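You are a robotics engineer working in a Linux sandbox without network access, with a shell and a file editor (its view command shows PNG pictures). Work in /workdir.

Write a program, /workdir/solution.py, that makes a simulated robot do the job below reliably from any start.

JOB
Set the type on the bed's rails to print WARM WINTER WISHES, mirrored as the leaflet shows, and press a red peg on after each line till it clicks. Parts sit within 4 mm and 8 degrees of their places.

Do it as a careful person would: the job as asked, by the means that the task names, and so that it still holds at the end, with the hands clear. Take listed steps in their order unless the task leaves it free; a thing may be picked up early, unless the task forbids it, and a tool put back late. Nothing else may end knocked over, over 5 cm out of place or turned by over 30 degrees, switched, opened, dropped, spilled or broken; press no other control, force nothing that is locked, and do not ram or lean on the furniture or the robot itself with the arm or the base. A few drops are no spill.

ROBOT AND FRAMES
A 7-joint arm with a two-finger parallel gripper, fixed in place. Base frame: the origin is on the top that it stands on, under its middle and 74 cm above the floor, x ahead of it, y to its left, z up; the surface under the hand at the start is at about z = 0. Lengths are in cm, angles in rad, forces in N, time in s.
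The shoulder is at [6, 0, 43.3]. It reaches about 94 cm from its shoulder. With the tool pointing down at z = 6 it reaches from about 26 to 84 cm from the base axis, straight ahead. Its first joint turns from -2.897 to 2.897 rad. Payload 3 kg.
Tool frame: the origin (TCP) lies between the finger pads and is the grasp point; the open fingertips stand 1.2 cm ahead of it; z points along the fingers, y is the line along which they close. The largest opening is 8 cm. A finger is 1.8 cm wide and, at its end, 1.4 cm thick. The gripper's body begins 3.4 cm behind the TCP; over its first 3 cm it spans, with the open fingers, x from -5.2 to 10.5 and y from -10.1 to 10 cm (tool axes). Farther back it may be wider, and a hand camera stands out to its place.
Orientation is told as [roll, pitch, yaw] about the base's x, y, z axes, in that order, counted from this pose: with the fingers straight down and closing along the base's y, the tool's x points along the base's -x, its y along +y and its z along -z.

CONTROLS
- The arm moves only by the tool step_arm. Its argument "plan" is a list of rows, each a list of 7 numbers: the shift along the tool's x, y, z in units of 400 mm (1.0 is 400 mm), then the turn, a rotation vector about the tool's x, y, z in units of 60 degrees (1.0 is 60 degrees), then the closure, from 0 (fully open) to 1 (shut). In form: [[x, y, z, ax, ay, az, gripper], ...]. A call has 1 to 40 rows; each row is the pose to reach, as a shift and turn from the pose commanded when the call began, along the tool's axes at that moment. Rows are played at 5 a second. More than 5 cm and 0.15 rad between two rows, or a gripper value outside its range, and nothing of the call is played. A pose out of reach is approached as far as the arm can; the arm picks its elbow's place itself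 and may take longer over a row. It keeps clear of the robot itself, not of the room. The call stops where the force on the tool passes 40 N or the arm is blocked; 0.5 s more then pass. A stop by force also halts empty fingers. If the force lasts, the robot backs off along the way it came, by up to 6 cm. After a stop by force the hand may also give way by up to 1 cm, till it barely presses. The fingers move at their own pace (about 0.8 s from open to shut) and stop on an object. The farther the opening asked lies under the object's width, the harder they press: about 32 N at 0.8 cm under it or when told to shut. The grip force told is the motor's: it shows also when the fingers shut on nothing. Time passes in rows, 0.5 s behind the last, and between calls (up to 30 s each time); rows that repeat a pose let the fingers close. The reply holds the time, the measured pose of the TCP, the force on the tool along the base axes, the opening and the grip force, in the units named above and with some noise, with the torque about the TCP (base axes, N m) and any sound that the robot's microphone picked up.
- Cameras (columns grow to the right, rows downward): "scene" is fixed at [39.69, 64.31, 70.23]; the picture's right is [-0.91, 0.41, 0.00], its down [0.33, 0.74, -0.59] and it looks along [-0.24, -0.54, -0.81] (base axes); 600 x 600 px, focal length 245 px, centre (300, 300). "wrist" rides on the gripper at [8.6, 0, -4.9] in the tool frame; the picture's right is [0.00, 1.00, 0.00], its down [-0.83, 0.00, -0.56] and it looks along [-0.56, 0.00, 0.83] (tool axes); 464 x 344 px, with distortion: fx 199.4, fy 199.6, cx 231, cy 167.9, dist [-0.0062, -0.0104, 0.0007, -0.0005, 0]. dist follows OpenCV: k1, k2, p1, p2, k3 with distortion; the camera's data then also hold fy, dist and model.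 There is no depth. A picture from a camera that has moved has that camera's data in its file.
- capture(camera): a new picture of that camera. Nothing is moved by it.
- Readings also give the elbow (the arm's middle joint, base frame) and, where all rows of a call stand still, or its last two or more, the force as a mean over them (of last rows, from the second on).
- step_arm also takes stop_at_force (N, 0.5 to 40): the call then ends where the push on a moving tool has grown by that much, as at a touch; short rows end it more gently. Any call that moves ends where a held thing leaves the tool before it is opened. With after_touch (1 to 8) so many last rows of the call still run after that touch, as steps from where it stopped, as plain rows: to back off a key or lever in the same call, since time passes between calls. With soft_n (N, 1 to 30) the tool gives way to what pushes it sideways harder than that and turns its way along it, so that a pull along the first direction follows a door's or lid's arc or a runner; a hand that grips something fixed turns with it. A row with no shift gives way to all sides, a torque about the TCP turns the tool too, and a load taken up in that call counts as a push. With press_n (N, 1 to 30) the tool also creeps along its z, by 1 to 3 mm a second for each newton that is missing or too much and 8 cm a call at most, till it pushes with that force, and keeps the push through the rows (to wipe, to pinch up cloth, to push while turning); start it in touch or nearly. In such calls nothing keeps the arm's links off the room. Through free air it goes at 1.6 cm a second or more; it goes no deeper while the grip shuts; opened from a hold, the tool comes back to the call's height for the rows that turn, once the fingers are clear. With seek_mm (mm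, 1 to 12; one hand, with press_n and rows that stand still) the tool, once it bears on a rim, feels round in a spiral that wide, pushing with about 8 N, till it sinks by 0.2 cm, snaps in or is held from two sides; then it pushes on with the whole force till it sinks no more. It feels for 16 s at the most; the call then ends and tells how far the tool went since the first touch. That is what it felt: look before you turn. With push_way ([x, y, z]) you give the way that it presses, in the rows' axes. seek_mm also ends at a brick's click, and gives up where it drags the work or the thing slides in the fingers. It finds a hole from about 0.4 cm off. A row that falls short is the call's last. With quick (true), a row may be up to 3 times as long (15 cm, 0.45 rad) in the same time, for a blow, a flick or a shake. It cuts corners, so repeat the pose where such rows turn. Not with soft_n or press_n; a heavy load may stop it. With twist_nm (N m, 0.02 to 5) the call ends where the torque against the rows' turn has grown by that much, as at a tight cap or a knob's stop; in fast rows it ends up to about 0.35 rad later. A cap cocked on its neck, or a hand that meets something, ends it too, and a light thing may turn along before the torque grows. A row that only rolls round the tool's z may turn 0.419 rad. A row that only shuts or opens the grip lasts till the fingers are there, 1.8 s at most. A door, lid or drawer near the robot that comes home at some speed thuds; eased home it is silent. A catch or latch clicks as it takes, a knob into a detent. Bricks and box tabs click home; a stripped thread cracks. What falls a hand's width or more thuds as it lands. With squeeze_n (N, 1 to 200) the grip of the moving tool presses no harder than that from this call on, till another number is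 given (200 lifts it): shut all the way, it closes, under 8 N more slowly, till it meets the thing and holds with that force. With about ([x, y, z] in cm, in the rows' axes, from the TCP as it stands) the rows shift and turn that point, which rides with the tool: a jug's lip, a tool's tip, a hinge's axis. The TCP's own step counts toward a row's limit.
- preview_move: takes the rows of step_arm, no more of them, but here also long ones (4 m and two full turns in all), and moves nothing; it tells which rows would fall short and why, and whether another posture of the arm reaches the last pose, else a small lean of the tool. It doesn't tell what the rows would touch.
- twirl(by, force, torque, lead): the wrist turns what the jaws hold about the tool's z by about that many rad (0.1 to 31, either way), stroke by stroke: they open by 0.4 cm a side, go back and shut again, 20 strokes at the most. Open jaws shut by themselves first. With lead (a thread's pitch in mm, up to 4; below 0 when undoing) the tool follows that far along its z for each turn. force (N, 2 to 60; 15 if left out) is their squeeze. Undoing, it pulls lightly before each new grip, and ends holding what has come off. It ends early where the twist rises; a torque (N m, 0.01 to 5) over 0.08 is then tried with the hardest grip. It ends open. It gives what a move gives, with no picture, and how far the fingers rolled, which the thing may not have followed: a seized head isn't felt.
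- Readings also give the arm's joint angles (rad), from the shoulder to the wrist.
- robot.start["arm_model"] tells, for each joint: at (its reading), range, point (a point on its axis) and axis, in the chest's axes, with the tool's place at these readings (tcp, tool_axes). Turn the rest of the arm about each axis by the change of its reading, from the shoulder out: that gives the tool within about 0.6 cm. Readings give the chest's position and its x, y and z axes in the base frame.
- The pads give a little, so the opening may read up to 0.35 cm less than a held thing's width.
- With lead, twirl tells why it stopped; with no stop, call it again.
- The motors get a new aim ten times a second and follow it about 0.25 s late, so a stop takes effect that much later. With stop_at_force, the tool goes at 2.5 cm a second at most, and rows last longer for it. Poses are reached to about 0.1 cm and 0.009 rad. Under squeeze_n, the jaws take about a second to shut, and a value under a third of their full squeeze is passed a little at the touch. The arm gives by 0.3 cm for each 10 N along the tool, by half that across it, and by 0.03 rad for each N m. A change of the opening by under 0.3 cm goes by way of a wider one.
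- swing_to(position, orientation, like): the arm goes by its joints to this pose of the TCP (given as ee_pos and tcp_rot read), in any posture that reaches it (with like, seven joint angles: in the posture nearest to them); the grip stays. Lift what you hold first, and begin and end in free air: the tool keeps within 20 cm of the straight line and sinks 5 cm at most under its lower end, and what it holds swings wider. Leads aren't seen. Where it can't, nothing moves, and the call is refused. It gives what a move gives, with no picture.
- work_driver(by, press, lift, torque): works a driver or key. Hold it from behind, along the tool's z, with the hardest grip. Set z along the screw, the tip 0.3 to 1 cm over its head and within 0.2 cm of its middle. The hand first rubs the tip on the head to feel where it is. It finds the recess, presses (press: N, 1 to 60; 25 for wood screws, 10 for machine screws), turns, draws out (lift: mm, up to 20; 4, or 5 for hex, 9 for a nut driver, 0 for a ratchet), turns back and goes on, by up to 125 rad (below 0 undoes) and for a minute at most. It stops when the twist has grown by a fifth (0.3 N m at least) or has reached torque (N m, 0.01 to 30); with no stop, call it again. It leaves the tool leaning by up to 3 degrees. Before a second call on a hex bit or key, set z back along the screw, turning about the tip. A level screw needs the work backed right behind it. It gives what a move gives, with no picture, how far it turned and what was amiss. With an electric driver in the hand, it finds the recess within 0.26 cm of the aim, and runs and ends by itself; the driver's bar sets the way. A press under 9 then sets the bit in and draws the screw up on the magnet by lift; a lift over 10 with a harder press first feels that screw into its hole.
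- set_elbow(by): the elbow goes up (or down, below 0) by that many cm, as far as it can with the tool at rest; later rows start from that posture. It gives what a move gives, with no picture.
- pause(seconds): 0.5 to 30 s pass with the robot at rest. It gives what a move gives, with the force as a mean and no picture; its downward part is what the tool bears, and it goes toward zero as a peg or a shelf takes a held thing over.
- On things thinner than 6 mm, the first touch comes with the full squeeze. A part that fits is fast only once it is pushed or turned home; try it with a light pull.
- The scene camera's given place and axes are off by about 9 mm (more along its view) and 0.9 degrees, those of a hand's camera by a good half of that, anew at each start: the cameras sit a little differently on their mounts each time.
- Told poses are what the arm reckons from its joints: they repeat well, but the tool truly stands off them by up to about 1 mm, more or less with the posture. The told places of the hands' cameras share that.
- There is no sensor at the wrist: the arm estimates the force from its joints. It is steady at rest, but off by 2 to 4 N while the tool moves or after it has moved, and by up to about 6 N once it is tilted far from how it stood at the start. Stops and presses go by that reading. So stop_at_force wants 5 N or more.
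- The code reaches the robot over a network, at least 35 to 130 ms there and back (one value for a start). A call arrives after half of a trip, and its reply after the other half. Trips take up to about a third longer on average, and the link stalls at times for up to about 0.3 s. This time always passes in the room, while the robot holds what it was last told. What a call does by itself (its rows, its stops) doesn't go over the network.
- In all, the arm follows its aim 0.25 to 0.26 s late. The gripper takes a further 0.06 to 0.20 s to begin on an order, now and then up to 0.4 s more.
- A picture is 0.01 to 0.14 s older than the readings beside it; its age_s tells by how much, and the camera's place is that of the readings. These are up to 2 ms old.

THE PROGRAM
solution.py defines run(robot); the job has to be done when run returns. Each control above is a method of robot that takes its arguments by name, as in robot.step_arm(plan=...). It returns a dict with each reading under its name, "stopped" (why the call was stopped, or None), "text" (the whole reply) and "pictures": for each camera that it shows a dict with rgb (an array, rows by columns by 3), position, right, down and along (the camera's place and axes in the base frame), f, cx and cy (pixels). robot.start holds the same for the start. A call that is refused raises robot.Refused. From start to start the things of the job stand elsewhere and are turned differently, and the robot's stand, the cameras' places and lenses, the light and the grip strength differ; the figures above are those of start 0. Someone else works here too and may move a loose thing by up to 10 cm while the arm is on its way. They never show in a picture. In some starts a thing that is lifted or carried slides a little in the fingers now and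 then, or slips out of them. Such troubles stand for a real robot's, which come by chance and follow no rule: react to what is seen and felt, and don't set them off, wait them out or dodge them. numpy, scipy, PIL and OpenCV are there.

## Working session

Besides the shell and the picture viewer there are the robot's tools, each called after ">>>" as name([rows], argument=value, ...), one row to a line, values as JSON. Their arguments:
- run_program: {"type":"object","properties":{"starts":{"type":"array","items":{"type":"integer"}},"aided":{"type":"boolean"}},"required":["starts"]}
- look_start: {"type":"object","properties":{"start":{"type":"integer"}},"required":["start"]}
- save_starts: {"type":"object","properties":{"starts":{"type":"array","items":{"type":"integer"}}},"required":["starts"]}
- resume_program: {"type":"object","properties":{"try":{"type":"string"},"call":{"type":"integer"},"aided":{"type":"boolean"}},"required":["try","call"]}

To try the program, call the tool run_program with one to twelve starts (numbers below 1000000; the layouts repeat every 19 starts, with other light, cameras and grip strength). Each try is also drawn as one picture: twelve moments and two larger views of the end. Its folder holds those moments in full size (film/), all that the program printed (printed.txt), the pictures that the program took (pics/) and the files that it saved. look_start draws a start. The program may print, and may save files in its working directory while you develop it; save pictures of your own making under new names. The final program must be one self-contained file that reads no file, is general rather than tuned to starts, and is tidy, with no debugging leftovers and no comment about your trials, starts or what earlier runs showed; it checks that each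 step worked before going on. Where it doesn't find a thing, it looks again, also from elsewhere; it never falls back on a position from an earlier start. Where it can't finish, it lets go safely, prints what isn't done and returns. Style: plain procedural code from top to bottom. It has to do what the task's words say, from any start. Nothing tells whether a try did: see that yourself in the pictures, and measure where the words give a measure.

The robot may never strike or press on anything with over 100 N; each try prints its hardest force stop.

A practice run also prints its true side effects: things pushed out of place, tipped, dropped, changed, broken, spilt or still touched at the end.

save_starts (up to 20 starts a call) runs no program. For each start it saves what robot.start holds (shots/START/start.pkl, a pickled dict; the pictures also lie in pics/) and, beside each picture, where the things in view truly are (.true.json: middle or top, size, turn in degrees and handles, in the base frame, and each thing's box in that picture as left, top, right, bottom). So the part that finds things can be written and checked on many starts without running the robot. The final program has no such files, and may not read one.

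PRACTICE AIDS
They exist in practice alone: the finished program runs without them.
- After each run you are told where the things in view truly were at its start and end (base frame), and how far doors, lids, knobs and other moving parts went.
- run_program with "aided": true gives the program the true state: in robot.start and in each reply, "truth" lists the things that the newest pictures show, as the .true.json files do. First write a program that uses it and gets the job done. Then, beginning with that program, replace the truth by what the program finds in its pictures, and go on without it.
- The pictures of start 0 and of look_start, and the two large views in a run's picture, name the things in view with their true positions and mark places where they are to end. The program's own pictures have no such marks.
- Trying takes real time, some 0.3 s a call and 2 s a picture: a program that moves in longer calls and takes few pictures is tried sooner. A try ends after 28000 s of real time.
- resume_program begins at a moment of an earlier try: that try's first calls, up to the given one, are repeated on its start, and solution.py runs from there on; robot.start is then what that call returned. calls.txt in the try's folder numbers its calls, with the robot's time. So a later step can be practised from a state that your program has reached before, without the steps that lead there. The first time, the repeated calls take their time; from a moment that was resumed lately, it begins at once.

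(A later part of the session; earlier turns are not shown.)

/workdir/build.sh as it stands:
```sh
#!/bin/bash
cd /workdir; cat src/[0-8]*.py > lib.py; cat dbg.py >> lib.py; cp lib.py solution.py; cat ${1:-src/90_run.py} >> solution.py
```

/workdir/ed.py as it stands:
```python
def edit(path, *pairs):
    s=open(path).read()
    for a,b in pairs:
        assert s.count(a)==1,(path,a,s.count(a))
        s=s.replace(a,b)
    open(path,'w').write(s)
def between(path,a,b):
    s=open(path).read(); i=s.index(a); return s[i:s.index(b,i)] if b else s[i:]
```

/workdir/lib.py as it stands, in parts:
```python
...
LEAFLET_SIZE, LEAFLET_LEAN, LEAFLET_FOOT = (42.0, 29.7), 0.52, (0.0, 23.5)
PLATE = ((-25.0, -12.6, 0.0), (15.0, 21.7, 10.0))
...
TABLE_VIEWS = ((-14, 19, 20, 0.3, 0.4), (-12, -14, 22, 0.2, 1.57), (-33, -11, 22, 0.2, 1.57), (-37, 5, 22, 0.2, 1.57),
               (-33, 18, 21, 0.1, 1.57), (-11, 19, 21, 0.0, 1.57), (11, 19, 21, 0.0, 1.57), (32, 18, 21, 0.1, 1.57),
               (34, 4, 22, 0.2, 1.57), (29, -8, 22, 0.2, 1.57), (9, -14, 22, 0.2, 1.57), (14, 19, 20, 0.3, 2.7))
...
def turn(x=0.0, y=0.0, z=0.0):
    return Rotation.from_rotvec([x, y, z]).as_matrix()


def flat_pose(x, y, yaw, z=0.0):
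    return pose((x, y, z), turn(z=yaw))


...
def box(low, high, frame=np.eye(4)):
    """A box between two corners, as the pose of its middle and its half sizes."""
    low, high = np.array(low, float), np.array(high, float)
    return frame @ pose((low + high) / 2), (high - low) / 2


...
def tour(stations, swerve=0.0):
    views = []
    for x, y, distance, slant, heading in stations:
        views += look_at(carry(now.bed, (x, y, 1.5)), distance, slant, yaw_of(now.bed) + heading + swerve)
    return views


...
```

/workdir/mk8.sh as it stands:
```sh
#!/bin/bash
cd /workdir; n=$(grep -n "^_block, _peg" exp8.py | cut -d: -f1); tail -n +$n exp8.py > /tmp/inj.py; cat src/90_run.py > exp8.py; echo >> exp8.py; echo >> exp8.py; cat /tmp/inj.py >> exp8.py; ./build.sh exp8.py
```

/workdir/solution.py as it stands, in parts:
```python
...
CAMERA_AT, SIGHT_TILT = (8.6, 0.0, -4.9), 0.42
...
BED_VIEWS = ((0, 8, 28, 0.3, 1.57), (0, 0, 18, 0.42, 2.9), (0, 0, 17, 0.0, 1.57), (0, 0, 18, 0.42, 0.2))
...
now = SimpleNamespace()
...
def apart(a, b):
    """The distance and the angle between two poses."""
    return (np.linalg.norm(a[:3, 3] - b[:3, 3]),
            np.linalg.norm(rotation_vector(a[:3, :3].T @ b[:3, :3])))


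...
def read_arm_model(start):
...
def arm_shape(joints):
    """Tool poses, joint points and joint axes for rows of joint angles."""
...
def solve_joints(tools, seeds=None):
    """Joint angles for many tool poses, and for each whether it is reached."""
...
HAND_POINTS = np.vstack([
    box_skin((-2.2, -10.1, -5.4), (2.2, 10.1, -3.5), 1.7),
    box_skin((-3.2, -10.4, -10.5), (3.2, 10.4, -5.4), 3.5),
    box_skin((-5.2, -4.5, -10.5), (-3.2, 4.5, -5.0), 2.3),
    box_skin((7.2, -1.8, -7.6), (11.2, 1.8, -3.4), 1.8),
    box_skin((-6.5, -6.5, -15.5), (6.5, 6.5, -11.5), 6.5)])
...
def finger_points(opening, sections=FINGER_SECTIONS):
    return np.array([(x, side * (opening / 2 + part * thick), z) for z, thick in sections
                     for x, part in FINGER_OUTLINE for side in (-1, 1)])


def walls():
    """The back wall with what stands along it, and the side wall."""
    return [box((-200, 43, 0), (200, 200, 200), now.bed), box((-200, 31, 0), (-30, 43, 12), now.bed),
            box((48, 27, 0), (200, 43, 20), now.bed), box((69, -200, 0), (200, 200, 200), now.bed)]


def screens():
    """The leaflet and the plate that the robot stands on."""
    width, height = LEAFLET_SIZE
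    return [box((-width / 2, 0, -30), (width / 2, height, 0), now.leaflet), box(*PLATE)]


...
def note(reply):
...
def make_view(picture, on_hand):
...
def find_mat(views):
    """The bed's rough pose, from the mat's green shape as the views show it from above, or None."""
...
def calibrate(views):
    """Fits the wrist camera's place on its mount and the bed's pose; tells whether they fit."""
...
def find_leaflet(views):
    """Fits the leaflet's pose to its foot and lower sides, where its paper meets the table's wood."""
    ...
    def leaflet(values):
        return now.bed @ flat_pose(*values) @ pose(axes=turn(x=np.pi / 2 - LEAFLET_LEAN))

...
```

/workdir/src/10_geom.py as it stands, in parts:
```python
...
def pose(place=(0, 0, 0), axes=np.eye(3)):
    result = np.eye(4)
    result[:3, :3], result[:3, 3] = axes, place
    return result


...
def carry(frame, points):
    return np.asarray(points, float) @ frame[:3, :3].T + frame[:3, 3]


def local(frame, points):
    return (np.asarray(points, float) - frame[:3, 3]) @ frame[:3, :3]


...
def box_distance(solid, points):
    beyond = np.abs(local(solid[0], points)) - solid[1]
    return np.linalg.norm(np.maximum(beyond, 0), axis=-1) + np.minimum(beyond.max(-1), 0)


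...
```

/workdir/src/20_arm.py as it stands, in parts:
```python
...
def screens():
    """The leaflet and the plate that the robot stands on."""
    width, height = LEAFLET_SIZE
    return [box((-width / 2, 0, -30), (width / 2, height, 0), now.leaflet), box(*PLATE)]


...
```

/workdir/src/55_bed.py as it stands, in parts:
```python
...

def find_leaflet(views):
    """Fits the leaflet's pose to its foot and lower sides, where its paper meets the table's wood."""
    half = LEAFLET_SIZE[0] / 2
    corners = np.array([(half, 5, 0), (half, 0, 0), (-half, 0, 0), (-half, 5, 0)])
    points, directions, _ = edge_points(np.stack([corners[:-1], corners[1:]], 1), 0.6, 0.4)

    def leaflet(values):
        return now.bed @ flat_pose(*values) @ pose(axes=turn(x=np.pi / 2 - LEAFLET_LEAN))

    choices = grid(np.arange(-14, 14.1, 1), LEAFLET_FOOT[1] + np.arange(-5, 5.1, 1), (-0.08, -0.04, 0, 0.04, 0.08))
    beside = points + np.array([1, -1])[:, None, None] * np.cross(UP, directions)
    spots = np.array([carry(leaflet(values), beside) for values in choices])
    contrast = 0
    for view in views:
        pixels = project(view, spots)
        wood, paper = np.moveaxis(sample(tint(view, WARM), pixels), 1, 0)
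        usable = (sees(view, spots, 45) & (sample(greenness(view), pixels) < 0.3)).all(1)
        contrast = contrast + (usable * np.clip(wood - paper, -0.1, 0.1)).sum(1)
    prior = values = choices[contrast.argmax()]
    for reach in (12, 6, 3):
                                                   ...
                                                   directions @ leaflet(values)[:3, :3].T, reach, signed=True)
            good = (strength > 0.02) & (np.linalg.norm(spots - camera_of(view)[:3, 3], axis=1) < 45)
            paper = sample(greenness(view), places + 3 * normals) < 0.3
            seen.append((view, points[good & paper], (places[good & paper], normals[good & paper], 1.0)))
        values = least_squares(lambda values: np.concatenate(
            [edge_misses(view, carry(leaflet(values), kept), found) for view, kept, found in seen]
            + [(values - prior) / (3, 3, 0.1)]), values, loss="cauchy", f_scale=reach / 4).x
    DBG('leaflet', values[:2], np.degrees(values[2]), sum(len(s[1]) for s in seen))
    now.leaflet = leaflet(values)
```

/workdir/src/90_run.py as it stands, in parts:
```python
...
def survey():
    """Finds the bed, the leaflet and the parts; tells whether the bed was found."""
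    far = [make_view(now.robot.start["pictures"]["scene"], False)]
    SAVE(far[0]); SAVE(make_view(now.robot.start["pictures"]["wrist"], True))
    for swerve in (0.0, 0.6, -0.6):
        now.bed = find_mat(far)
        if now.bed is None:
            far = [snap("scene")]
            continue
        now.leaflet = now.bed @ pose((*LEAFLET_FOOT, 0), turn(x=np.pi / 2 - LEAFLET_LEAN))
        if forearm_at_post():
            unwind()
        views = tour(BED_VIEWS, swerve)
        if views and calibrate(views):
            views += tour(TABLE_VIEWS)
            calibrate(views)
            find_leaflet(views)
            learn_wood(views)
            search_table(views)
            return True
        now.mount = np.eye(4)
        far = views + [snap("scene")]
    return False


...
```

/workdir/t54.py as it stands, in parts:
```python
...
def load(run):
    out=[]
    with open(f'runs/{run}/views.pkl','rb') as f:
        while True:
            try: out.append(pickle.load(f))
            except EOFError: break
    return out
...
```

View /workdir/a.png

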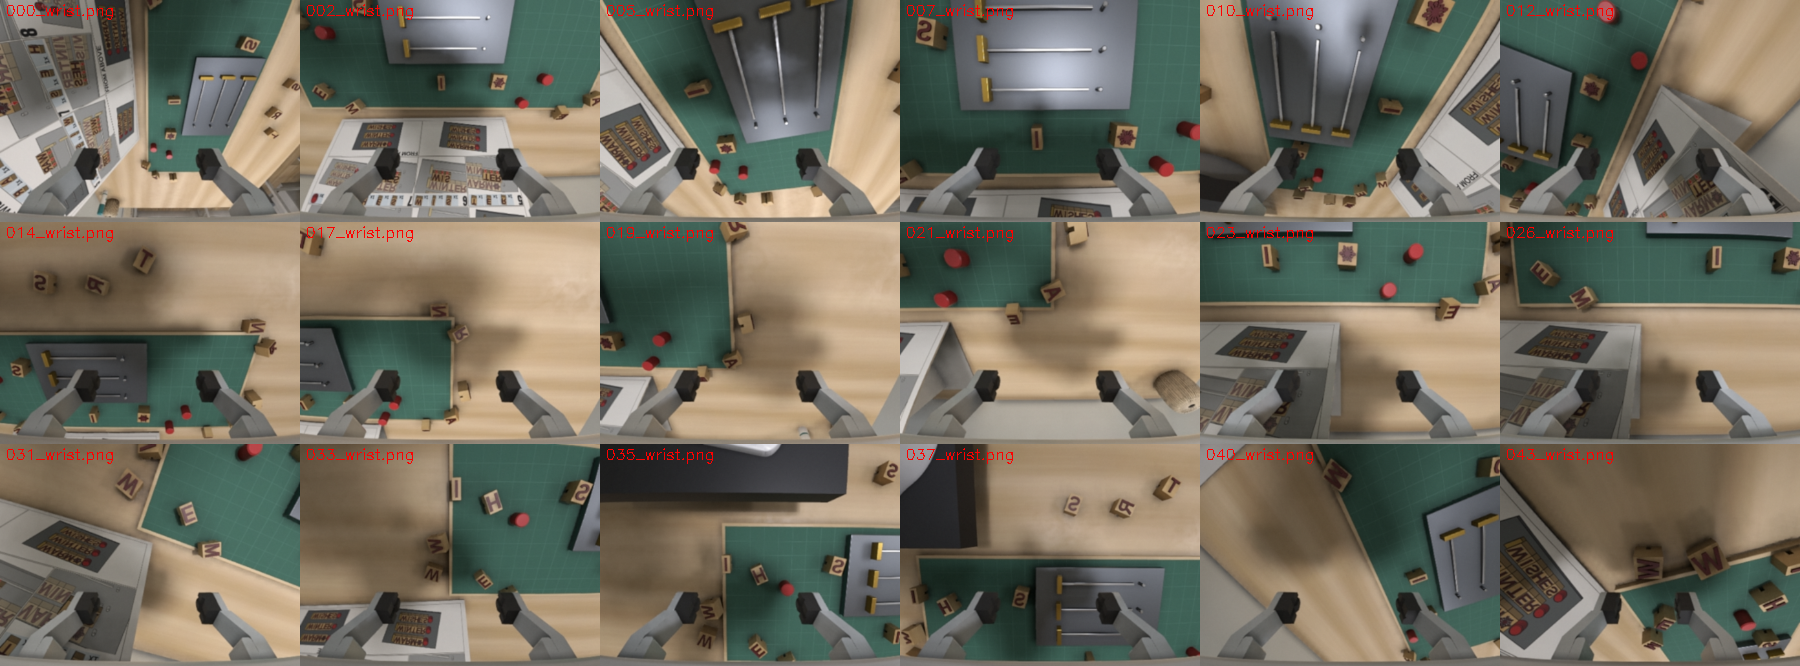

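```bash
cd /workdir && export OMP_NUM_THREADS=1 OPENBLAS_NUM_THREADS=1 && for f in runs/03[123]_start*/log.txt; do s=${f#*start}; s=${s%/*}; echo "$((s%19)) $s $(grep -m1 leaflet $f | cut -d']' -f2-)"; done | sort -n; sed -n 1,30p runs/031_start96/log.txt | cut -c1-160; cat runs/034_start704/pics/023_wrist.json; python3 - <<'EOF'
import glob,json,numpy as np
for run in ('031_start96','014_start1','034_start704'):
    print(run)
    for f in sorted(glob.glob(f'runs/{run}/pics/*_wrist.json'))[:17]:
        j=json.load(open(f)); print('  ',f.split('/')[-1],np.round(j['position'],1),np.round(j['along'],2))
EOF
```

```text
0 95  leaflet [-0.95, 22.76] -3.8 535
1 96  leaflet [6.33, 21.25] 0.89 567
2 97  leaflet [0.9, 23.04] 0.23 574
3 98  leaflet [-2.72, 22.33] -1.49 562
4 99  leaflet [0.62, 22.8] -1.57 573
5 100  leaflet [-0.49, 23.06] 2.33 537
5 214  leaflet [-0.55, 23.04] 2.42 533
6 101  leaflet [0.95, 23.29] -2.24 557
6 234  leaflet [0.65, 23.3] -2.18 501
7 102  leaflet [-0.12, 22.47] -0.11 538
8 103  leaflet [-0.11, 22.47] -0.07 587
9 104  leaflet [-6.3, 24.0] -0.66 493
9 218  leaflet [-6.56, 23.94] -0.62 463
10 105  leaflet [-5.74, 23.51] 1.02 471
10 200  leaflet [-5.64, 23.56] 1.0 503
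11 106  leaflet [-1.44, 21.91] 1.01 575
12 12  leaflet [-0.12, 22.45] -0.08 578
12 202  leaflet [-0.14, 22.44] -0.0 578
13 108  leaflet [1.26, 23.8] 0.81 490
14 109  leaflet [7.15, 23.07] 1.39 465
14 109  leaflet [7.19, 23.07] 1.41 457
14 280  leaflet [7.11, 23.05] 1.38 495
15 110  leaflet [1.01, 23.52] 1.6 523
15 205  leaflet [0.96, 23.48] 1.58 538
16 263  leaflet [0.99, 23.24] 0.27 555
17 112  leaflet [1.35, 23.35] 1.43 497
17 207  leaflet [1.33, 23.61] 1.27 546
18 113  leaflet [-2.63, 23.65] -1.09 533
[0 0 c0 v1] mat 0.83
[0 0 c0 v1] travel 0 1.8 37
[3 4 c3 v2] travel 0 1.8 30
[6 6 c5 v3] travel 0 1.8 18
[10 11 c8 v4] travel 0 1.8 42
[13 14 c10 v5] calib [-0.09, -0.11, -0.17] [-0.16, -0.39, 0.0] [33.47, -24.46] 180.07 753 0.27
[13 14 c10 v5] travel 0 1.58 24
[16 17 c12 v6] travel 0 1.63 31
[19 19 c14 v7] travel 0 1.8 22
[21 21 c16 v8] travel 0 1.8 17
[23 23 c18 v9] travel 0 1.8 12
[25 25 c20 v10] travel 0 1.8 23
[27 27 c22 v11] travel 0 1.8 22
[29 29 c24 v12] travel 0 1.8 22
[31 30 c26 v13] travel 0 1.8 17
[33 32 c28 v14] travel 0 1.8 12
[35 33 c30 v15] travel 0 1.8 21
[37 35 c32 v16] travel 0 1.55 28
[41 38 c34 v17] calib [-0.08, -0.15, -0.18] [-0.22, -0.4, -0.02] [33.49, -24.47] -179.92 1851 0.3
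[42 38 c34 v17] leaflet [6.33, 21.25] 0.89 567
[62 38 c34 v17] scan *?AEEHIIMNRRSSTWWooo 20 []
[62 38 c34 v17] CHECK ('fill', (0, 0), 'W')
[63 38 c34 v17] travel 2 -0.19 31
[70 50 c36 v18] again W W 3.02 1.09 0.98 [-0.07, 0.05, -0.0] tilt 0.15
[70 50 c36 v18] travel 0 0.56 2
[73 55 c39 v18] shut 2.95 3.0 0.02 0.37 [-0.3, 0.1, 2.8]
[74 56 c40 v18] travel 0 -0.1 41
[80 60 c43 v19] grip W 0.73 [-0.13, -0.06, 0.02] [-0.02, -0.55, -0.08] 2.95
[80 60 c43 v19] travel 0 0.98 8
[88 64 c48 v19] STOP step_arm stopped in row 12: the force on the tool changed by as much as was ask | HEARD None
{"position": [44.4, -43.27, 22.62], "right": [1.0, 0.0032, -0.0022], "down": [0.0036, -0.9825, 0.186], "along": [-0.0016, -0.186, -0.9825], "f": 199.4, "cx": 231.0, "cy": 167.9, "fy": 199.6, "dist": [-0.0062, -0.0104, 0.0007, -0.0005, 0], "model": "radial", "age_s": 0.042}031_start96
   000_wrist.json [ 27.2 -24.2  39.4] [ 0.56 -0.   -0.83]
   003_wrist.json [ 33.9 -23.8  28.3] [ 0.   -0.46 -0.89]
   006_wrist.json [ 27.  -22.3  18. ] [ 0.54 -0.14 -0.83]
   009_wrist.json [ 34.  -24.   18.5] [ 0.   -0.18 -0.98]
   012_wrist.json [ 41.3 -22.7  18. ] [-0.55 -0.11 -0.83]
   015_wrist.json [ 53.  -41.2  20.6] [-0.42 -0.18 -0.89]
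   017_wrist.json [45.4 -6.1 23. ] [-0.   -0.37 -0.93]
   019_wrist.json [66.4 -9.1 23.2] [ 0.   -0.36 -0.93]
   022_wrist.json [ 70.4 -25.1  23.1] [ 0.01 -0.37 -0.93]
   024_wrist.json [ 66.6 -35.3  21.3] [ 0.   -0.51 -0.86]
   026_wrist.json [ 44.5 -38.2  21.9] [-0.   -0.42 -0.91]
   029_wrist.json [ 22.5 -38.4  21.9] [ 0.   -0.41 -0.91]
   031_wrist.json [  1.5 -40.4  22.4] [ 0.   -0.28 -0.96]
   033_wrist.json [ -0.5 -24.2  23.1] [ 0.   -0.37 -0.93]
   035_wrist.json [  4.5 -17.6  23.5] [-0.01 -0.13 -0.99]
   038_wrist.json [ 24.4 -11.6  23.6] [ 0.01 -0.12 -0.99]
   040_wrist.json [ 14.  -41.   20.7] [ 0.41 -0.2  -0.89]
014_start1
   000_wrist.json [ 24.4 -41.5  38.9] [ 0.56  0.   -0.83]
   002_wrist.json [ 33.9 -22.7  28.3] [-0.   -0.46 -0.89]
   005_wrist.json [ 26.8 -21.2  17.9] [ 0.55 -0.13 -0.83]
   007_wrist.json [ 33.9 -23.   18.6] [-0.   -0.18 -0.98]
   010_wrist.json [ 41.1 -21.5  18. ] [-0.55 -0.11 -0.83]
   012_wrist.json [ 51.6 -39.5  20.6] [-0.34 -0.31 -0.89]
   014_wrist.json [45.5 -6.  23. ] [ 0.   -0.37 -0.93]
   017_wrist.json [66.5 -9.3 23.1] [-0.   -0.36 -0.93]
   019_wrist.json [ 70.4 -25.2  23.2] [-0.   -0.37 -0.93]
   021_wrist.json [ 66.5 -35.3  21.3] [-0.   -0.51 -0.86]
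   023_wrist.json [ 44.4 -38.2  21.9] [-0.   -0.42 -0.91]
   026_wrist.json [ 22.4 -38.2  22. ] [-0.01 -0.42 -0.91]
   028_wrist.json [  1.3 -40.3  22.5] [ 0.   -0.27 -0.96]
   030_wrist.json [ -0.4 -23.9  23.1] [-0.01 -0.37 -0.93]
   032_wrist.json [  4.5 -17.4  23.5] [-0.   -0.12 -0.99]
   035_wrist.json [ 24.5 -11.4  23.5] [-0.   -0.13 -0.99]
   037_wrist.json [ 15.2 -39.2  20.5] [ 0.32 -0.32 -0.89]
034_start704
   000_wrist.json [ 16.4 -42.1  30. ] [ 0.56  0.   -0.83]
   002_wrist.json [ 34.  -28.7  28.3] [-0.   -0.46 -0.89]
   005_wrist.json [ 26.8 -27.3  18. ] [ 0.55 -0.13 -0.83]
   007_wrist.json [ 33.9 -28.9  18.5] [-0.   -0.18 -0.98]
   010_wrist.json [ 41.1 -27.5  17.9] [-0.55 -0.12 -0.83]
   012_wrist.json [ 52.9 -41.2  20.6] [-0.43 -0.18 -0.89]
   014_wrist.json [45.3 -6.  22.8] [ 0.   -0.37 -0.93]
   017_wrist.json [66.4 -9.  23.2] [ 0.   -0.37 -0.93]
   019_wrist.json [ 70.4 -25.   23.1] [-0.   -0.37 -0.93]
   021_wrist.json [ 66.4 -35.3  21.2] [ 0.01 -0.5  -0.87]
   023_wrist.json [ 44.4 -43.3  22.6] [-0.   -0.19 -0.98]
   026_wrist.json [ 22.4 -43.5  22.5] [-0.   -0.17 -0.99]
   031_wrist.json [  0.6 -40.4  22.4] [ 0.1  -0.26 -0.96]
   033_wrist.json [ -0.5 -24.1  23.1] [-0.   -0.37 -0.93]
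   035_wrist.json [  4.4 -17.6  23.6] [-0.   -0.12 -0.99]
   037_wrist.json [ 24.2 -11.6  23.5] [-0.   -0.13 -0.99]
   040_wrist.json [ 14.  -41.   20.6] [ 0.42 -0.19 -0.89]
```

```bash
cd /workdir && export OMP_NUM_THREADS=1 OPENBLAS_NUM_THREADS=1 && ./build.sh && cp solution.py dbgsol.py && python3 final.py >/dev/null && cat > t55.py <<'EOF'
import pickle, numpy as np, json, glob, cv2
import dbgsol as S
from dbgsol import *
S.DBG=lambda *a: print(*[np.round(x,2) if isinstance(x,(np.ndarray,float)) else x for x in a])
st=pickle.load(open('runs/031_start96/state_34.pkl','rb')); vars(now).update(st)
def views_of(run,n):
    out=[]
    for f in sorted(glob.glob(f'runs/{run}/pics/*_wrist.json'))[:n]:
        j=json.load(open(f)); j['rgb']=cv2.cvtColor(cv2.imread(f[:-4]+'png'),cv2.COLOR_BGR2RGB)
        v=make_view(j,True); v.opening=8.0
        cam=pose(CAMERA_AT,Rotation.from_matrix(np.array([[0,1,0],[-0.83,0,-0.56],[-0.56,0,0.83]]).T).as_matrix())
        v.tool=v.told@np.linalg.inv(cam); v.name=f.split('/')[-1]; out.append(v)
    return out
if __name__=='__main__':
    V=views_of('034_start704',13)
    now.parts=[]; now.mount=np.eye(4); calibrate(V[1:5]); 
    find_leaflet(V[1:5]); find_leaflet(V[:10])
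    print('leaflet in bed',np.round(local(now.bed,now.leaflet[:3,3]),2))
    L=screens()[:1]
    for v in V:
        j,ok=solve_joints([v.tool])
        pts=carry(v.tool,HAND_POINTS); d=box_distance(L[0],pts)
        tools,points,axes=arm_shape(j)
        elbow, wrist, side = points[:, 3], points[:, 5], axes[:, 5]
        balls = np.stack([tools[:, :3, 3] - 17 * tools[:, :3, 2], tools[:, :3, 3] - 25 * tools[:, :3, 2], wrist, wrist + 8 * side],1)
        print(v.name,np.round(local(now.bed,v.tool[:3,3]),1),'hand',d.min().round(2),HAND_POINTS[d.argmin()].round(1),'in leaflet',local(now.leaflet,pts[d.argmin()]).round(1),'balls',(box_distance(L[0],balls)[0]-5.5).round(1))
EOF
python3 t55.py; sed -n 1,82p src/10_geom.py | grep -n "def box_skin" -A12
```

```text
calib [ 0.08  0.07 -0.7 ] [ 0.66  0.06 -0.26] [ 33.42 -24.47] -179.9 675 0.33
leaflet [ 6.83 21.49] 0.87 201
leaflet [ 5.8  21.36] 0.96 357
leaflet in bed [ 5.8  21.36  0.  ]
000_wrist.json [ 8.5 17.6 25.1] hand 8.71 [ -2.2 -10.1  -3.5] in leaflet [ 0.6 28.   8.7] balls [19.2 25.1 27.8 30.4]
002_wrist.json [-0.5 12.2 22.4] hand 16.13 [-5.2  4.5 -5. ] in leaflet [-10.9  21.6  16.1] balls [20.2 24.5 28.7 32.4]
005_wrist.json [-1.7  4.8 13.1] hand 13.56 [ -2.2 -10.1  -3.5] in leaflet [-7.4 11.4 13.6] balls [23.7 27.7 31.1 35.9]
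007_wrist.json [-0.4 10.3 10.5] hand 9.28 [ -6.5   6.5 -11.5] in leaflet [-12.7  15.9   9.3] balls [11.  11.8 19.7 22.2]
010_wrist.json [ 0.8  4.8 13. ] hand 13.62 [-2.2 10.1 -3.5] in leaflet [-5.  11.3 13.6] balls [23.8 27.8 32.6 35.5]
012_wrist.json [-12.1  19.8  14.7] hand 0.97 [-2.2 10.1 -3.5] in leaflet [-19.3  20.    1. ] balls [10.5 14.7 18.8 22.7]
014_wrist.json [-11.9 -11.1  16.2] hand 32.49 [-5.2  2.2 -5. ] in leaflet [-20.4   4.5  32.5] balls [35.6 38.1 42.7 48.1]
017_wrist.json [-33.   -8.1  16.5] hand 32.67 [ -6.5  -6.5 -11.5] in leaflet [-32.6  12.9  30.5] balls [36.9 39.1 39.4 46.8]
019_wrist.json [-36.9   8.   16.5] hand 21.27 [ -3.2 -10.4  -5.4] in leaflet [-32.5  14.1  17.9] balls [27.2 29.1 28.3 35.9]
021_wrist.json [-32.9  19.1  15.7] hand 11.41 [ -3.2 -10.4  -5.4] in leaflet [-28.3  18.9   8.8] balls [18.7 21.8 20.1 27.4]
023_wrist.json [-10.9  24.8  14.7] hand -1.05 [ -6.5   0.  -11.5] in leaflet [-16.5  26.8  -1.1] balls [ 0.8  6.5  9.5 12.8]
026_wrist.json [11.1 24.8 14.5] hand -1.18 [ -6.5   6.5 -11.5] in leaflet [-1.  26.4 -1.2] balls [ 0.6  6.1 10.1 11.4]
031_wrist.json [30.5 22.2 15. ] hand 3.62 [ -6.5   0.  -11.5] in leaflet [21.6 25.6  3.6] balls [ 5.5  9.4 15.  15. ]
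79:def box_skin(low, high, spacing):
80-    """Points spread over the faces of a box."""
81-    points = grid(*[np.linspace(a, b, int(np.ceil((b - a) / spacing)) + 1) for a, b in zip(low, high)])
82-    return points[(np.isclose(points, low) | np.isclose(points, high)).any(1)]
```

```bash
cd /workdir && export OMP_NUM_THREADS=1 OPENBLAS_NUM_THREADS=1 && python3 - <<'EOF'
from ed import *
edit('src/20_arm.py',
('''    """The leaflet and the plate that the robot stands on."""
    width, height = LEAFLET_SIZE
    return [box((-width / 2, 0, -30), (width / 2, height, 0), now.leaflet), box(*PLATE)]
''','''    """The leaflet, grown by as much as its place is in doubt, and the plate that the robot stands on."""
    (width, height), doubt = LEAFLET_SIZE, now.leaflet_doubt
    side = width / 2 + 3 * doubt
    return [box((-side, 0, -30), (side, height, doubt), now.leaflet), box(*PLATE)]
'''))
edit('src/55_bed.py',
('''    now.leaflet = leaflet(values)
''','''    now.leaflet = leaflet(values)
'''))
edit('src/90_run.py',
('''        now.leaflet = now.bed @ pose((*LEAFLET_FOOT, 0), turn(x=np.pi / 2 - LEAFLET_LEAN))
''','''        now.leaflet, now.leaflet_doubt = leaflet_pose(*LEAFLET_FOOT, 0), 6.0
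'''),
('''            views += tour(TABLE_VIEWS)
            calibrate(views)
            find_leaflet(views)
''','''            now.leaflet, now.leaflet_doubt = find_leaflet(views), 1.0
            views += tour(TABLE_VIEWS)
            calibrate(views)
            now.leaflet, now.leaflet_doubt = find_leaflet(views), 0.0
'''))
s=open('src/55_bed.py').read()
s=s.replace('''    def leaflet(values):
        return now.bed @ flat_pose(*values) @ pose(axes=turn(x=np.pi / 2 - LEAFLET_LEAN))

''','').replace('''corners[1:]], 1), 0.6, 0.4)

    choices''','''corners[1:]], 1), 0.6, 0.4)
    choices''')
s=s.replace('''def find_leaflet(views):
    """Fits the leaflet's pose to its foot''','''def leaflet_pose(x, y, yaw):
    return now.bed @ flat_pose(x, y, yaw) @ pose(axes=turn(x=np.pi / 2 - LEAFLET_LEAN))


def find_leaflet(views):
    """The leaflet's pose, fitted to its foot''')
s=s.replace('    now.leaflet = leaflet(values)','    return leaflet_pose(*values)').replace(' leaflet(values)',' leaflet_pose(*values)').replace('(leaflet(values)','(leaflet_pose(*values)')
open('src/55_bed.py','w').write(s)
EOF
sed -n '/^def leaflet_pose/,$p' src/55_bed.py; grep -n "screens()\|now.leaflet" src/*; ls shots | wc -l; ls shots | tr '\n' ' '
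```

```text
def leaflet_pose(x, y, yaw):
    return now.bed @ flat_pose(x, y, yaw) @ pose(axes=turn(x=np.pi / 2 - LEAFLET_LEAN))


def find_leaflet(views):
    """The leaflet's pose, fitted to its foot and lower sides, where its paper meets the table's wood."""
    half = LEAFLET_SIZE[0] / 2
    corners = np.array([(half, 5, 0), (half, 0, 0), (-half, 0, 0), (-half, 5, 0)])
    points, directions, _ = edge_points(np.stack([corners[:-1], corners[1:]], 1), 0.6, 0.4)
    choices = grid(np.arange(-14, 14.1, 1), LEAFLET_FOOT[1] + np.arange(-5, 5.1, 1), (-0.08, -0.04, 0, 0.04, 0.08))
    beside = points + np.array([1, -1])[:, None, None] * np.cross(UP, directions)
    spots = np.array([carry(leaflet_pose(*values), beside) for values in choices])
    contrast = 0
    for view in views:
        pixels = project(view, spots)
        wood, paper = np.moveaxis(sample(tint(view, WARM), pixels), 1, 0)
        usable = (sees(view, spots, 45) & (sample(greenness(view), pixels) < 0.3)).all(1)
        contrast = contrast + (usable * np.clip(wood - paper, -0.1, 0.1)).sum(1)
    prior = values = choices[contrast.argmax()]
    for reach in (12, 6, 3):
        seen = []
        for view in views:
            spots = carry(leaflet_pose(*values), points)
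            places, normals, strength = seek_edges(view, tint(view, (1, 0, -1)), spots,
                                                   directions @ leaflet_pose(*values)[:3, :3].T, reach, signed=True)
            good = (strength > 0.02) & (np.linalg.norm(spots - camera_of(view)[:3, 3], axis=1) < 45)
            paper = sample(greenness(view), places + 3 * normals) < 0.3
            seen.append((view, points[good & paper], (places[good & paper], normals[good & paper], 1.0)))
        values = least_squares(lambda values: np.concatenate(
            [edge_misses(view, carry(leaflet_pose(*values), kept), found) for view, kept, found in seen]
            + [(values - prior) / (3, 3, 0.1)]), values, loss="cauchy", f_scale=reach / 4).x
    DBG('leaflet', values[:2], np.degrees(values[2]), sum(len(s[1]) for s in seen))
    return leaflet_pose(*values)
src/20_arm.py:94:def screens():
src/20_arm.py:96:    (width, height), doubt = LEAFLET_SIZE, now.leaflet_doubt
src/20_arm.py:98:    return [box((-side, 0, -30), (side, height, doubt), now.leaflet), box(*PLATE)]
src/20_arm.py:103:    return walls() + screens() + [box((-200, -200, -50), (200, 200, 0)), box((-10, -8, 10), (13.5, 8, 45)), box(*POST)]
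src/60_parts.py:120:            + [(frame, half - 0.05) for frame, half in fixtures()] + screens())
src/60_parts.py:519:        worth = (sees(view, spots, 42) & ~hidden(eye, spots, screens())) / np.sum((spots - eye) ** 2, 1) ** 2
src/60_parts.py:524:    peaks &= distance_to(walls() + screens()[:1], spots) > 0.5
src/90_run.py:14:        now.leaflet, now.leaflet_doubt = leaflet_pose(*LEAFLET_FOOT, 0), 6.0
src/90_run.py:19:            now.leaflet, now.leaflet_doubt = find_leaflet(views), 1.0
src/90_run.py:22:            now.leaflet, now.leaflet_doubt = find_leaflet(views), 0.0
99
0 1 10 107 11 12 126 13 14 145 15 16 164 17 18 2 200 201 202 203 204 205 206 207 208 209 210 211 212 213 214 215 216 217 218 219 22 234 236 239 240 242 244 253 255 258 259 26 261 263 27 272 274 277 278 280 282 291 296 297 3 30 301 31 315 316 32 320 33 335 35 354 373 392 4 411 430 449 45 468 487 49 5 50 506 51 52 525 54 544 563 582 6 601 69 7 8 88 9 
```

```bash
cd /workdir && export OMP_NUM_THREADS=1 OPENBLAS_NUM_THREADS=1 && ./build.sh && cp solution.py dbgsol.py && python3 final.py && cat > t56.py <<'EOF'
import pickle, numpy as np, glob, sys, os
import dbgsol as S
from dbgsol import *
S.DBG=lambda *a: None
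true={}
for d in sorted(glob.glob('runs/03[123]_start*')):
    s=int(d.split('start')[1]); f=sorted(glob.glob(d+'/state_*.pkl'),key=lambda f:int(f.split('_')[-1][:-4]))
    if f: st=pickle.load(open(f[0],'rb')); true[s%19]=(st['bed'],st['leaflet'])
worst=[9,9]
def gap(poses):
    keep=now.leaflet,now.leaflet_doubt,now.bed
    now.bed,now.leaflet=T; now.leaflet_doubt=0
    L=screens()[:1]; W=walls()
    now.leaflet,now.leaflet_doubt,now.bed=keep
    pts=np.vstack([HAND_POINTS,finger_points(8.0)])
    out=[]
    for sol in (L,W):
        g=min(box_distance(b,carry(p,pts)).min() for p in poses[::2]+poses[-1:] for b in sol)
        g=min(g,min(box_distance(b,np.array([p[:3,3]-k*p[:3,2] for p in poses for k in (17,25)])).min()-5.5 for b in sol)); out.append(g)
    return out
def follow(poses,opening=None):
    g=gap(poses); worst[0]=min(worst[0],g[0]); worst[1]=min(worst[1],g[1])
    for p in poses[::4]+poses[-1:]: now.joints=solve_joints([p],now.joints)[0][0]
    now.tool=poses[-1]; return True
S.follow=follow; S.snap=lambda *a: 1
starts=sorted(int(s) for s in os.listdir('shots'))[int(sys.argv[1])::2]
for s in starts:
    start=pickle.load(open(f'shots/{s}/start.pkl','rb')); T=true[s%19]
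    row=f'{s:4d} L{s%19:2d} '
    for doubt in (0,float(sys.argv[2])):
        vars(now).clear(); vars(now).update(mount=np.eye(4),parts=[],held=None,opening=8.0,shunned=[])
        note(start); read_arm_model(start)
        if doubt==0: rough=find_mat([make_view(start['pictures']['scene'],False)]); row+=f"err {np.round(local(T[0],rough[:3,3])[:2],1)} {np.degrees(apart(T[0],rough)[1]):.0f} start {0}"
        now.bed=rough; now.leaflet,now.leaflet_doubt=leaflet_pose(*LEAFLET_FOOT,0),doubt
        g0=gap([now.tool])[0]
        worst[:]=99,99; v=tour(BED_VIEWS)
        row+=f' | g0 {g0:.1f} n {len(v)} leaflet {worst[0]:.1f} wall {worst[1]:.1f}'
    print(row,flush=True)
EOF
(python3 t56.py 0 6 > /tmp/a0.txt 2>&1 & python3 t56.py 1 6 > /tmp/a1.txt 2>&1; wait); cat /tmp/a0.txt /tmp/a1.txt | sort -k1,1n | sed 's/ start 0//' | awk 'NR<=99' | cut -c1-130
```

```text
unused top ['run']
2065 lines; 0 over 120; max 120
   0 L 0 err [-0.3 -0.3] 1 | g0 10.5 n 4 leaflet 10.2 wall 13.5 | g0 10.5 n 4 leaflet 10.2 wall 13.5
   1 L 1 err [-0.5 -1.5] 0 | g0 14.6 n 4 leaflet 13.8 wall 15.7 | g0 14.6 n 4 leaflet 13.8 wall 15.7
   2 L 2 err [0.5 0.6] 0 | g0 14.4 n 4 leaflet 13.8 wall 14.5 | g0 14.4 n 4 leaflet 13.8 wall 14.5
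   3 L 3 err [ 1.6 -0.5] 0 | g0 38.6 n 4 leaflet 14.4 wall 21.9 | g0 38.6 n 4 leaflet 14.4 wall 21.9
   4 L 4 err [ 0.2 -1.9] 1 | g0 14.8 n 4 leaflet 12.3 wall 13.2 | g0 14.8 n 4 leaflet 12.3 wall 13.2
   5 L 5 err [0.3 1.7] 1 | g0 30.1 n 4 leaflet 13.0 wall 19.7 | g0 30.1 n 4 leaflet 13.0 wall 19.7
   6 L 6 err [0.5 0.4] 0 | g0 18.5 n 4 leaflet 14.5 wall 21.0 | g0 18.5 n 4 leaflet 14.5 wall 21.0
   7 L 7 err [0.5 1.4] 0 | g0 50.1 n 4 leaflet 13.1 wall 20.0 | g0 50.1 n 4 leaflet 13.1 wall 20.0
   8 L 8 err [ 0.4 -1.4] 2 | g0 38.3 n 4 leaflet 15.4 wall 22.9 | g0 38.3 n 4 leaflet 15.4 wall 22.9
   9 L 9 err [ 1.7 -0.4] 1 | g0 39.7 n 4 leaflet 15.8 wall 21.8 | g0 39.7 n 4 leaflet 15.8 wall 21.8
  10 L10 err [-0.4 -1.1] 1 | g0 21.5 n 4 leaflet 16.3 wall 21.1 | g0 21.5 n 4 leaflet 16.3 wall 21.1
  11 L11 err [0.5 0.6] 0 | g0 53.4 n 4 leaflet 13.2 wall 20.8 | g0 53.4 n 4 leaflet 13.2 wall 20.8
  12 L12 err [0.5 0.7] 0 | g0 59.0 n 4 leaflet 13.7 wall 20.8 | g0 59.0 n 4 leaflet 13.7 wall 20.8
  13 L13 err [0.5 0.4] 0 | g0 50.3 n 4 leaflet 15.0 wall 21.0 | g0 50.3 n 4 leaflet 15.0 wall 21.0
  14 L14 err [1.5 1.6] 0 | g0 54.8 n 4 leaflet 13.2 wall 19.8 | g0 54.8 n 4 leaflet 13.2 wall 19.8
  15 L15 err [-0.5 -1.5] 2 | g0 30.5 n 4 leaflet 16.4 wall 22.9 | g0 30.5 n 4 leaflet 16.4 wall 22.9
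  16 L16 err [0.5 0.4] 0 | g0 60.7 n 4 leaflet 14.6 wall 21.0 | g0 60.7 n 4 leaflet 14.6 wall 21.0
  17 L17 err [0.2 1. ] 1 | g0 16.8 n 4 leaflet 14.2 wall 15.2 | g0 16.8 n 4 leaflet 14.2 wall 15.2
  18 L18 err [-0.3 -1.2] 1 | g0 35.8 n 4 leaflet 16.4 wall 22.7 | g0 35.8 n 4 leaflet 16.4 wall 22.7
  22 L 3 err [-1.4  0.5] 0 | g0 24.8 n 4 leaflet 13.6 wall 20.9 | g0 24.8 n 4 leaflet 13.6 wall 20.9
  26 L 7 err [ 0.5 -0.6] 0 | g0 48.4 n 4 leaflet 14.8 wall 22.0 | g0 48.4 n 4 leaflet 14.8 wall 22.0
  27 L 8 err [ 0.4 -0.4] 0 | g0 40.0 n 4 leaflet 14.7 wall 21.9 | g0 40.0 n 4 leaflet 14.7 wall 21.9
  30 L11 err [1.5 0.6] 0 | g0 54.9 n 4 leaflet 13.2 wall 20.8 | g0 54.9 n 4 leaflet 13.2 wall 20.8
  31 L12 err [ 0.5 -1.3] 0 | g0 38.6 n 4 leaflet 15.4 wall 22.8 | g0 38.6 n 4 leaflet 15.4 wall 22.8
  32 L13 err [-0.5 -0.6] 0 | g0 45.2 n 4 leaflet 15.9 wall 22.0 | g0 45.2 n 4 leaflet 15.9 wall 22.0
  33 L14 err [-0.5  0.6] 0 | g0 17.0 n 4 leaflet 14.0 wall 16.9 | g0 17.0 n 4 leaflet 14.0 wall 16.9
  35 L16 err [0.5 0.4] 0 | g0 45.6 n 4 leaflet 14.6 wall 21.0 | g0 45.6 n 4 leaflet 14.6 wall 21.0
  45 L 7 err [ 0.5 -0.6] 0 | g0 52.9 n 4 leaflet 14.8 wall 22.0 | g0 52.9 n 4 leaflet 14.8 wall 22.0
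  49 L11 err [-0.5  1.6] 0 | g0 41.0 n 4 leaflet 12.3 wall 19.8 | g0 41.0 n 4 leaflet 12.3 wall 19.8
  50 L12 err [-0.5 -0.3] 0 | g0 22.9 n 4 leaflet 14.6 wall 21.8 | g0 22.9 n 4 leaflet 14.6 wall 21.8
  51 L13 err [0.5 0.4] 0 | g0 42.6 n 4 leaflet 15.0 wall 21.0 | g0 42.6 n 4 leaflet 15.0 wall 21.0
  52 L14 err [ 0.5 -0.4] 0 | g0 51.5 n 4 leaflet 14.9 wall 21.8 | g0 51.5 n 4 leaflet 14.9 wall 21.8
  54 L16 err [-1.5 -0.6] 0 | g0 60.2 n 4 leaflet 15.5 wall 22.0 | g0 60.2 n 4 leaflet 15.5 wall 22.0
  69 L12 err [-0.5 -0.3] 0 | g0 47.3 n 4 leaflet 14.6 wall 21.8 | g0 47.3 n 4 leaflet 14.6 wall 21.8
  88 L12 err [ 0.5 -0.3] 0 | g0 55.5 n 4 leaflet 14.6 wall 21.8 | g0 55.5 n 4 leaflet 14.6 wall 21.8
 107 L12 err [-1.5  0.7] 0 | g0 8.6 n 4 leaflet 8.9 wall 9.4 | g0 8.6 n 4 leaflet 8.9 wall 9.4
 126 L12 err [ 1.5 -1.3] 0 | g0 37.5 n 4 leaflet 15.4 wall 22.8 | g0 37.5 n 4 leaflet 15.4 wall 22.8
 145 L12 err [1.5 0.7] 2 | g0 26.7 n 4 leaflet 13.5 wall 20.8 | g0 26.7 n 4 leaflet 13.5 wall 20.8
 164 L12 err [0.5 0.7] 0 | g0 45.1 n 4 leaflet 13.7 wall 20.8 | g0 45.1 n 4 leaflet 13.7 wall 20.8
 200 L10 err [1.7 1. ] 1 | g0 25.1 n 4 leaflet 14.5 wall 20.4 | g0 25.1 n 4 leaflet 14.5 wall 20.4
 201 L11 err [0.5 0.6] 0 | g0 23.9 n 4 leaflet 13.2 wall 20.8 | g0 23.9 n 4 leaflet 13.2 wall 20.8
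 202 L12 err [0.5 1.7] 0 | g0 62.7 n 4 leaflet 12.8 wall 19.8 | g0 62.7 n 4 leaflet 12.8 wall 19.8
 203 L13 err [0.5 0.4] 0 | g0 15.0 n 4 leaflet 15.0 wall 15.5 | g0 15.0 n 4 leaflet 15.0 wall 15.5
 204 L14 err [-0.5  0.6] 0 | g0 46.5 n 4 leaflet 14.0 wall 20.8 | g0 46.5 n 4 leaflet 14.0 wall 20.8
 205 L15 err [-0.5 -0.5] 0 | g0 30.8 n 4 leaflet 15.4 wall 21.9 | g0 30.8 n 4 leaflet 15.4 wall 21.9
 206 L16 err [ 0.5 -0.6] 2 | g0 31.6 n 4 leaflet 15.3 wall 22.0 | g0 31.6 n 4 leaflet 15.3 wall 22.0
 207 L17 err [-1.2  2.4] 1 | g0 57.3 n 4 leaflet 12.9 wall 19.0 | g0 57.3 n 4 leaflet 12.9 wall 19.0
 208 L18 err [-0.3  1.6] 1 | g0 59.7 n 4 leaflet 13.7 wall 19.8 | g0 59.7 n 4 leaflet 13.7 wall 19.8
 209 L 0 err [1.1 1.2] 1 | g0 7.0 n 4 leaflet 7.3 wall 11.3 | g0 7.0 n 4 leaflet 7.3 wall 11.3
 210 L 1 err [-0.5 -1.5] 0 | g0 37.8 n 4 leaflet 14.4 wall 22.9 | g0 37.8 n 4 leaflet 14.4 wall 22.9
 211 L 2 err [-0.5 -1.4] 0 | g0 47.0 n 4 leaflet 16.0 wall 22.9 | g0 47.0 n 4 leaflet 16.0 wall 22.9
 212 L 3 err [ 0.6 -0.5] 0 | g0 10.8 n 4 leaflet 11.1 wall 13.5 | g0 10.8 n 4 leaflet 11.1 wall 13.5
 213 L 4 err [-1.9 -1.2] 1 | g0 49.2 n 4 leaflet 15.4 wall 22.6 | g0 49.2 n 4 leaflet 15.4 wall 22.6
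 214 L 5 err [1.7 0.3] 1 | g0 16.3 n 4 leaflet 14.5 wall 18.3 | g0 16.3 n 4 leaflet 14.5 wall 18.3
 215 L 6 err [ 3.5 -0.6] 0 | g0 58.5 n 4 leaflet 15.2 wall 22.0 | g0 58.5 n 4 leaflet 15.2 wall 22.0
 216 L 7 err [-0.5 -0.6] 0 | g0 22.0 n 4 leaflet 14.8 wall 22.0 | g0 22.0 n 4 leaflet 14.8 wall 22.0
 217 L 8 err [ 0.4 -1.4] 0 | g0 55.0 n 4 leaflet 15.6 wall 22.9 | g0 55.0 n 4 leaflet 15.6 wall 22.9
 218 L 9 err [ 0.3 -1.8] 1 | g0 53.5 n 4 leaflet 16.9 wall 23.2 | g0 53.5 n 4 leaflet 16.9 wall 23.2
 219 L10 err [-0.4  0.3] 1 | g0 54.5 n 4 leaflet 14.9 wall 21.1 | g0 54.5 n 4 leaflet 14.9 wall 21.1
 234 L 6 err [ 0.5 -0.6] 0 | g0 22.8 n 4 leaflet 15.3 wall 22.0 | g0 22.8 n 4 leaflet 15.3 wall 22.0
 236 L 8 err [0.4 0.6] 0 | g0 13.3 n 4 leaflet 13.3 wall 10.6 | g0 13.3 n 4 leaflet 13.3 wall 10.6
 239 L11 err [0.5 0.6] 0 | g0 50.3 n 4 leaflet 13.2 wall 20.8 | g0 50.3 n 4 leaflet 13.2 wall 20.8
 240 L12 err [ 1.5 -0.3] 0 | g0 44.3 n 4 leaflet 14.6 wall 21.8 | g0 44.3 n 4 leaflet 14.6 wall 21.8
 242 L14 err [1.5 0.6] 0 | g0 10.4 n 4 leaflet 10.4 wall 8.3 | g0 10.4 n 4 leaflet 10.4 wall 8.3
 244 L16 err [-0.5 -1.6] 2 | g0 57.5 n 4 leaflet 16.1 wall 23.0 | g0 57.5 n 4 leaflet 16.1 wall 23.0
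 253 L 6 err [-0.5  0.4] 0 | g0 31.9 n 4 leaflet 14.5 wall 21.0 | g0 31.9 n 4 leaflet 14.5 wall 21.0
 255 L 8 err [0.4 0.6] 0 | g0 34.5 n 4 leaflet 13.8 wall 20.9 | g0 34.5 n 4 leaflet 13.8 wall 20.9
 258 L11 err [-1.5 -1.4] 0 | g0 27.8 n 4 leaflet 14.9 wall 22.8 | g0 27.8 n 4 leaflet 14.9 wall 22.8
 259 L12 err [0.5 0.7] 0 | g0 52.2 n 4 leaflet 13.7 wall 20.8 | g0 52.2 n 4 leaflet 13.7 wall 20.8
 261 L14 err [ 2.5 -0.4] 0 | g0 22.7 n 4 leaflet 14.9 wall 21.8 | g0 22.7 n 4 leaflet 14.9 wall 21.8
 263 L16 err [-0.5  0.4] 0 | g0 60.2 n 4 leaflet 14.6 wall 21.0 | g0 60.2 n 4 leaflet 14.6 wall 21.0
 272 L 6 err [ 1.5 -0.6] 2 | g0 32.1 n 4 leaflet 15.5 wall 22.0 | g0 32.1 n 4 leaflet 15.5 wall 22.0
 274 L 8 err [ 0.4 -0.4] 0 | g0 12.3 n 4 leaflet 12.4 wall 10.4 | g0 12.3 n 4 leaflet 12.4 wall 10.4
 277 L11 err [1.5 1.6] 2 | g0 47.5 n 4 leaflet 12.4 wall 19.8 | g0 47.5 n 4 leaflet 12.4 wall 19.8
 278 L12 err [-0.5 -1.3] 0 | g0 56.1 n 4 leaflet 15.4 wall 22.8 | g0 56.1 n 4 leaflet 15.4 wall 22.8
 280 L14 err [-0.5 -0.4] 0 | g0 14.4 n 4 leaflet 14.4 wall 15.3 | g0 14.4 n 4 leaflet 14.4 wall 15.3
 282 L16 err [ 3.5 -0.6] 0 | g0 10.2 n 4 leaflet 10.6 wall 13.1 | g0 10.2 n 4 leaflet 10.6 wall 13.1
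 291 L 6 err [0.5 1.4] 0 | g0 52.4 n 4 leaflet 13.6 wall 20.0 | g0 52.4 n 4 leaflet 13.6 wall 20.0
 296 L11 err [0.5 0.6] 0 | g0 24.6 n 4 leaflet 13.2 wall 20.8 | g0 24.6 n 4 leaflet 13.2 wall 20.8
 297 L12 err [1.5 0.7] 0 | g0 36.4 n 4 leaflet 13.7 wall 20.8 | g0 36.4 n 4 leaflet 13.7 wall 20.8
 301 L16 err [-0.5  0.4] 0 | g0 14.2 n 4 leaflet 14.3 wall 12.2 | g0 14.2 n 4 leaflet 14.3 wall 12.2
 315 L11 err [-0.5 -1.4] 0 | g0 17.6 n 4 leaflet 14.9 wall 22.8 | g0 17.6 n 4 leaflet 14.9 wall 22.8
 316 L12 err [-0.5  1.7] 0 | g0 49.2 n 4 leaflet 12.8 wall 19.8 | g0 49.2 n 4 leaflet 12.8 wall 19.8
 320 L16 err [-0.5  0.4] 2 | g0 51.6 n 4 leaflet 14.5 wall 21.0 | g0 51.6 n 4 leaflet 14.5 wall 21.0
 335 L12 err [0.5 1.7] 0 | g0 52.3 n 4 leaflet 12.8 wall 19.8 | g0 52.3 n 4 leaflet 12.8 wall 19.8
 354 L12 err [0.5 1.7] 0 | g0 51.0 n 4 leaflet 12.8 wall 19.8 | g0 51.0 n 4 leaflet 12.8 wall 19.8
 373 L12 err [1.5 0.7] 0 | g0 28.5 n 4 leaflet 13.7 wall 20.8 | g0 28.5 n 4 leaflet 13.7 wall 20.8
 392 L12 err [-0.5 -0.3] 0 | g0 26.4 n 4 leaflet 14.6 wall 21.8 | g0 26.4 n 4 leaflet 14.6 wall 21.8
 411 L12 err [ 0.5 -1.3] 0 | g0 59.9 n 4 leaflet 15.4 wall 22.8 | g0 59.9 n 4 leaflet 15.4 wall 22.8
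 430 L12 err [-0.5  0.7] 0 | g0 36.9 n 4 leaflet 13.7 wall 20.8 | g0 36.9 n 4 leaflet 13.7 wall 20.8
 449 L12 err [-0.5 -0.3] 0 | g0 10.9 n 4 leaflet 11.1 wall 10.8 | g0 10.9 n 4 leaflet 11.1 wall 10.8
 468 L12 err [ 0.5 -2.3] 2 | g0 42.2 n 4 leaflet 16.1 wall 23.8 | g0 42.2 n 4 leaflet 16.1 wall 23.8
 487 L12 err [ 1.5 -0.3] 0 | g0 58.7 n 4 leaflet 14.6 wall 21.8 | g0 58.7 n 4 leaflet 14.6 wall 21.8
 506 L12 err [-1.5  0.7] 0 | g0 31.7 n 4 leaflet 13.7 wall 20.8 | g0 31.7 n 4 leaflet 13.7 wall 20.8
 525 L12 err [1.5 0.7] 0 | g0 57.0 n 4 leaflet 13.7 wall 20.8 | g0 57.0 n 4 leaflet 13.7 wall 20.8
 544 L12 err [ 0.5 -0.3] 0 | g0 15.1 n 4 leaflet 14.6 wall 13.3 | g0 15.1 n 4 leaflet 14.6 wall 13.3
 563 L12 err [-0.5  0.7] 0 | g0 52.7 n 4 leaflet 13.7 wall 20.8 | g0 52.7 n 4 leaflet 13.7 wall 20.8
 582 L12 err [-0.5 -0.3] 0 | g0 39.1 n 4 leaflet 14.6 wall 21.8 | g0 39.1 n 4 leaflet 14.6 wall 21.8
 601 L12 err [1.5 0.7] 0 | g0 54.8 n 4 leaflet 13.7 wall 20.8 | g0 54.8 n 4 leaflet 13.7 wall 20.8
```

>>> save_starts(starts=[704,305,324,343,362,381,400,419,438,457,306,325,344,363,382,304,323,308,327,346])

```text
shots/704: start.pkl, pics/000_scene.true.json, pics/000_wrist.true.json
shots/305: start.pkl, pics/000_scene.true.json, pics/000_wrist.true.json
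shots/324: start.pkl, pics/000_scene.true.json, pics/000_wrist.true.json
shots/343: start.pkl, pics/000_scene.true.json, pics/000_wrist.true.json
shots/362: start.pkl, pics/000_scene.true.json, pics/000_wrist.true.json
shots/381: start.pkl, pics/000_scene.true.json, pics/000_wrist.true.json
shots/400: start.pkl, pics/000_scene.true.json, pics/000_wrist.true.json
shots/419: start.pkl, pics/000_scene.true.json, pics/000_wrist.true.json
shots/438: start.pkl, pics/000_scene.true.json, pics/000_wrist.true.json
shots/457: start.pkl, pics/000_scene.true.json, pics/000_wrist.true.json
shots/306: start.pkl, pics/000_scene.true.json, pics/000_wrist.true.json
shots/325: start.pkl, pics/000_scene.true.json, pics/000_wrist.true.json
shots/344: start.pkl, pics/000_scene.true.json, pics/000_wrist.true.json
shots/363: start.pkl, pics/000_scene.true.json, pics/000_wrist.true.json
shots/382: start.pkl, pics/000_scene.true.json, pics/000_wrist.true.json
shots/304: start.pkl, pics/000_scene.true.json, pics/000_wrist.true.json
shots/323: start.pkl, pics/000_scene.true.json, pics/000_wrist.true.json
shots/308: start.pkl, pics/000_scene.true.json, pics/000_wrist.true.json
shots/327: start.pkl, pics/000_scene.true.json, pics/000_wrist.true.json
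shots/346: start.pkl, pics/000_scene.true.json, pics/000_wrist.true.json
```

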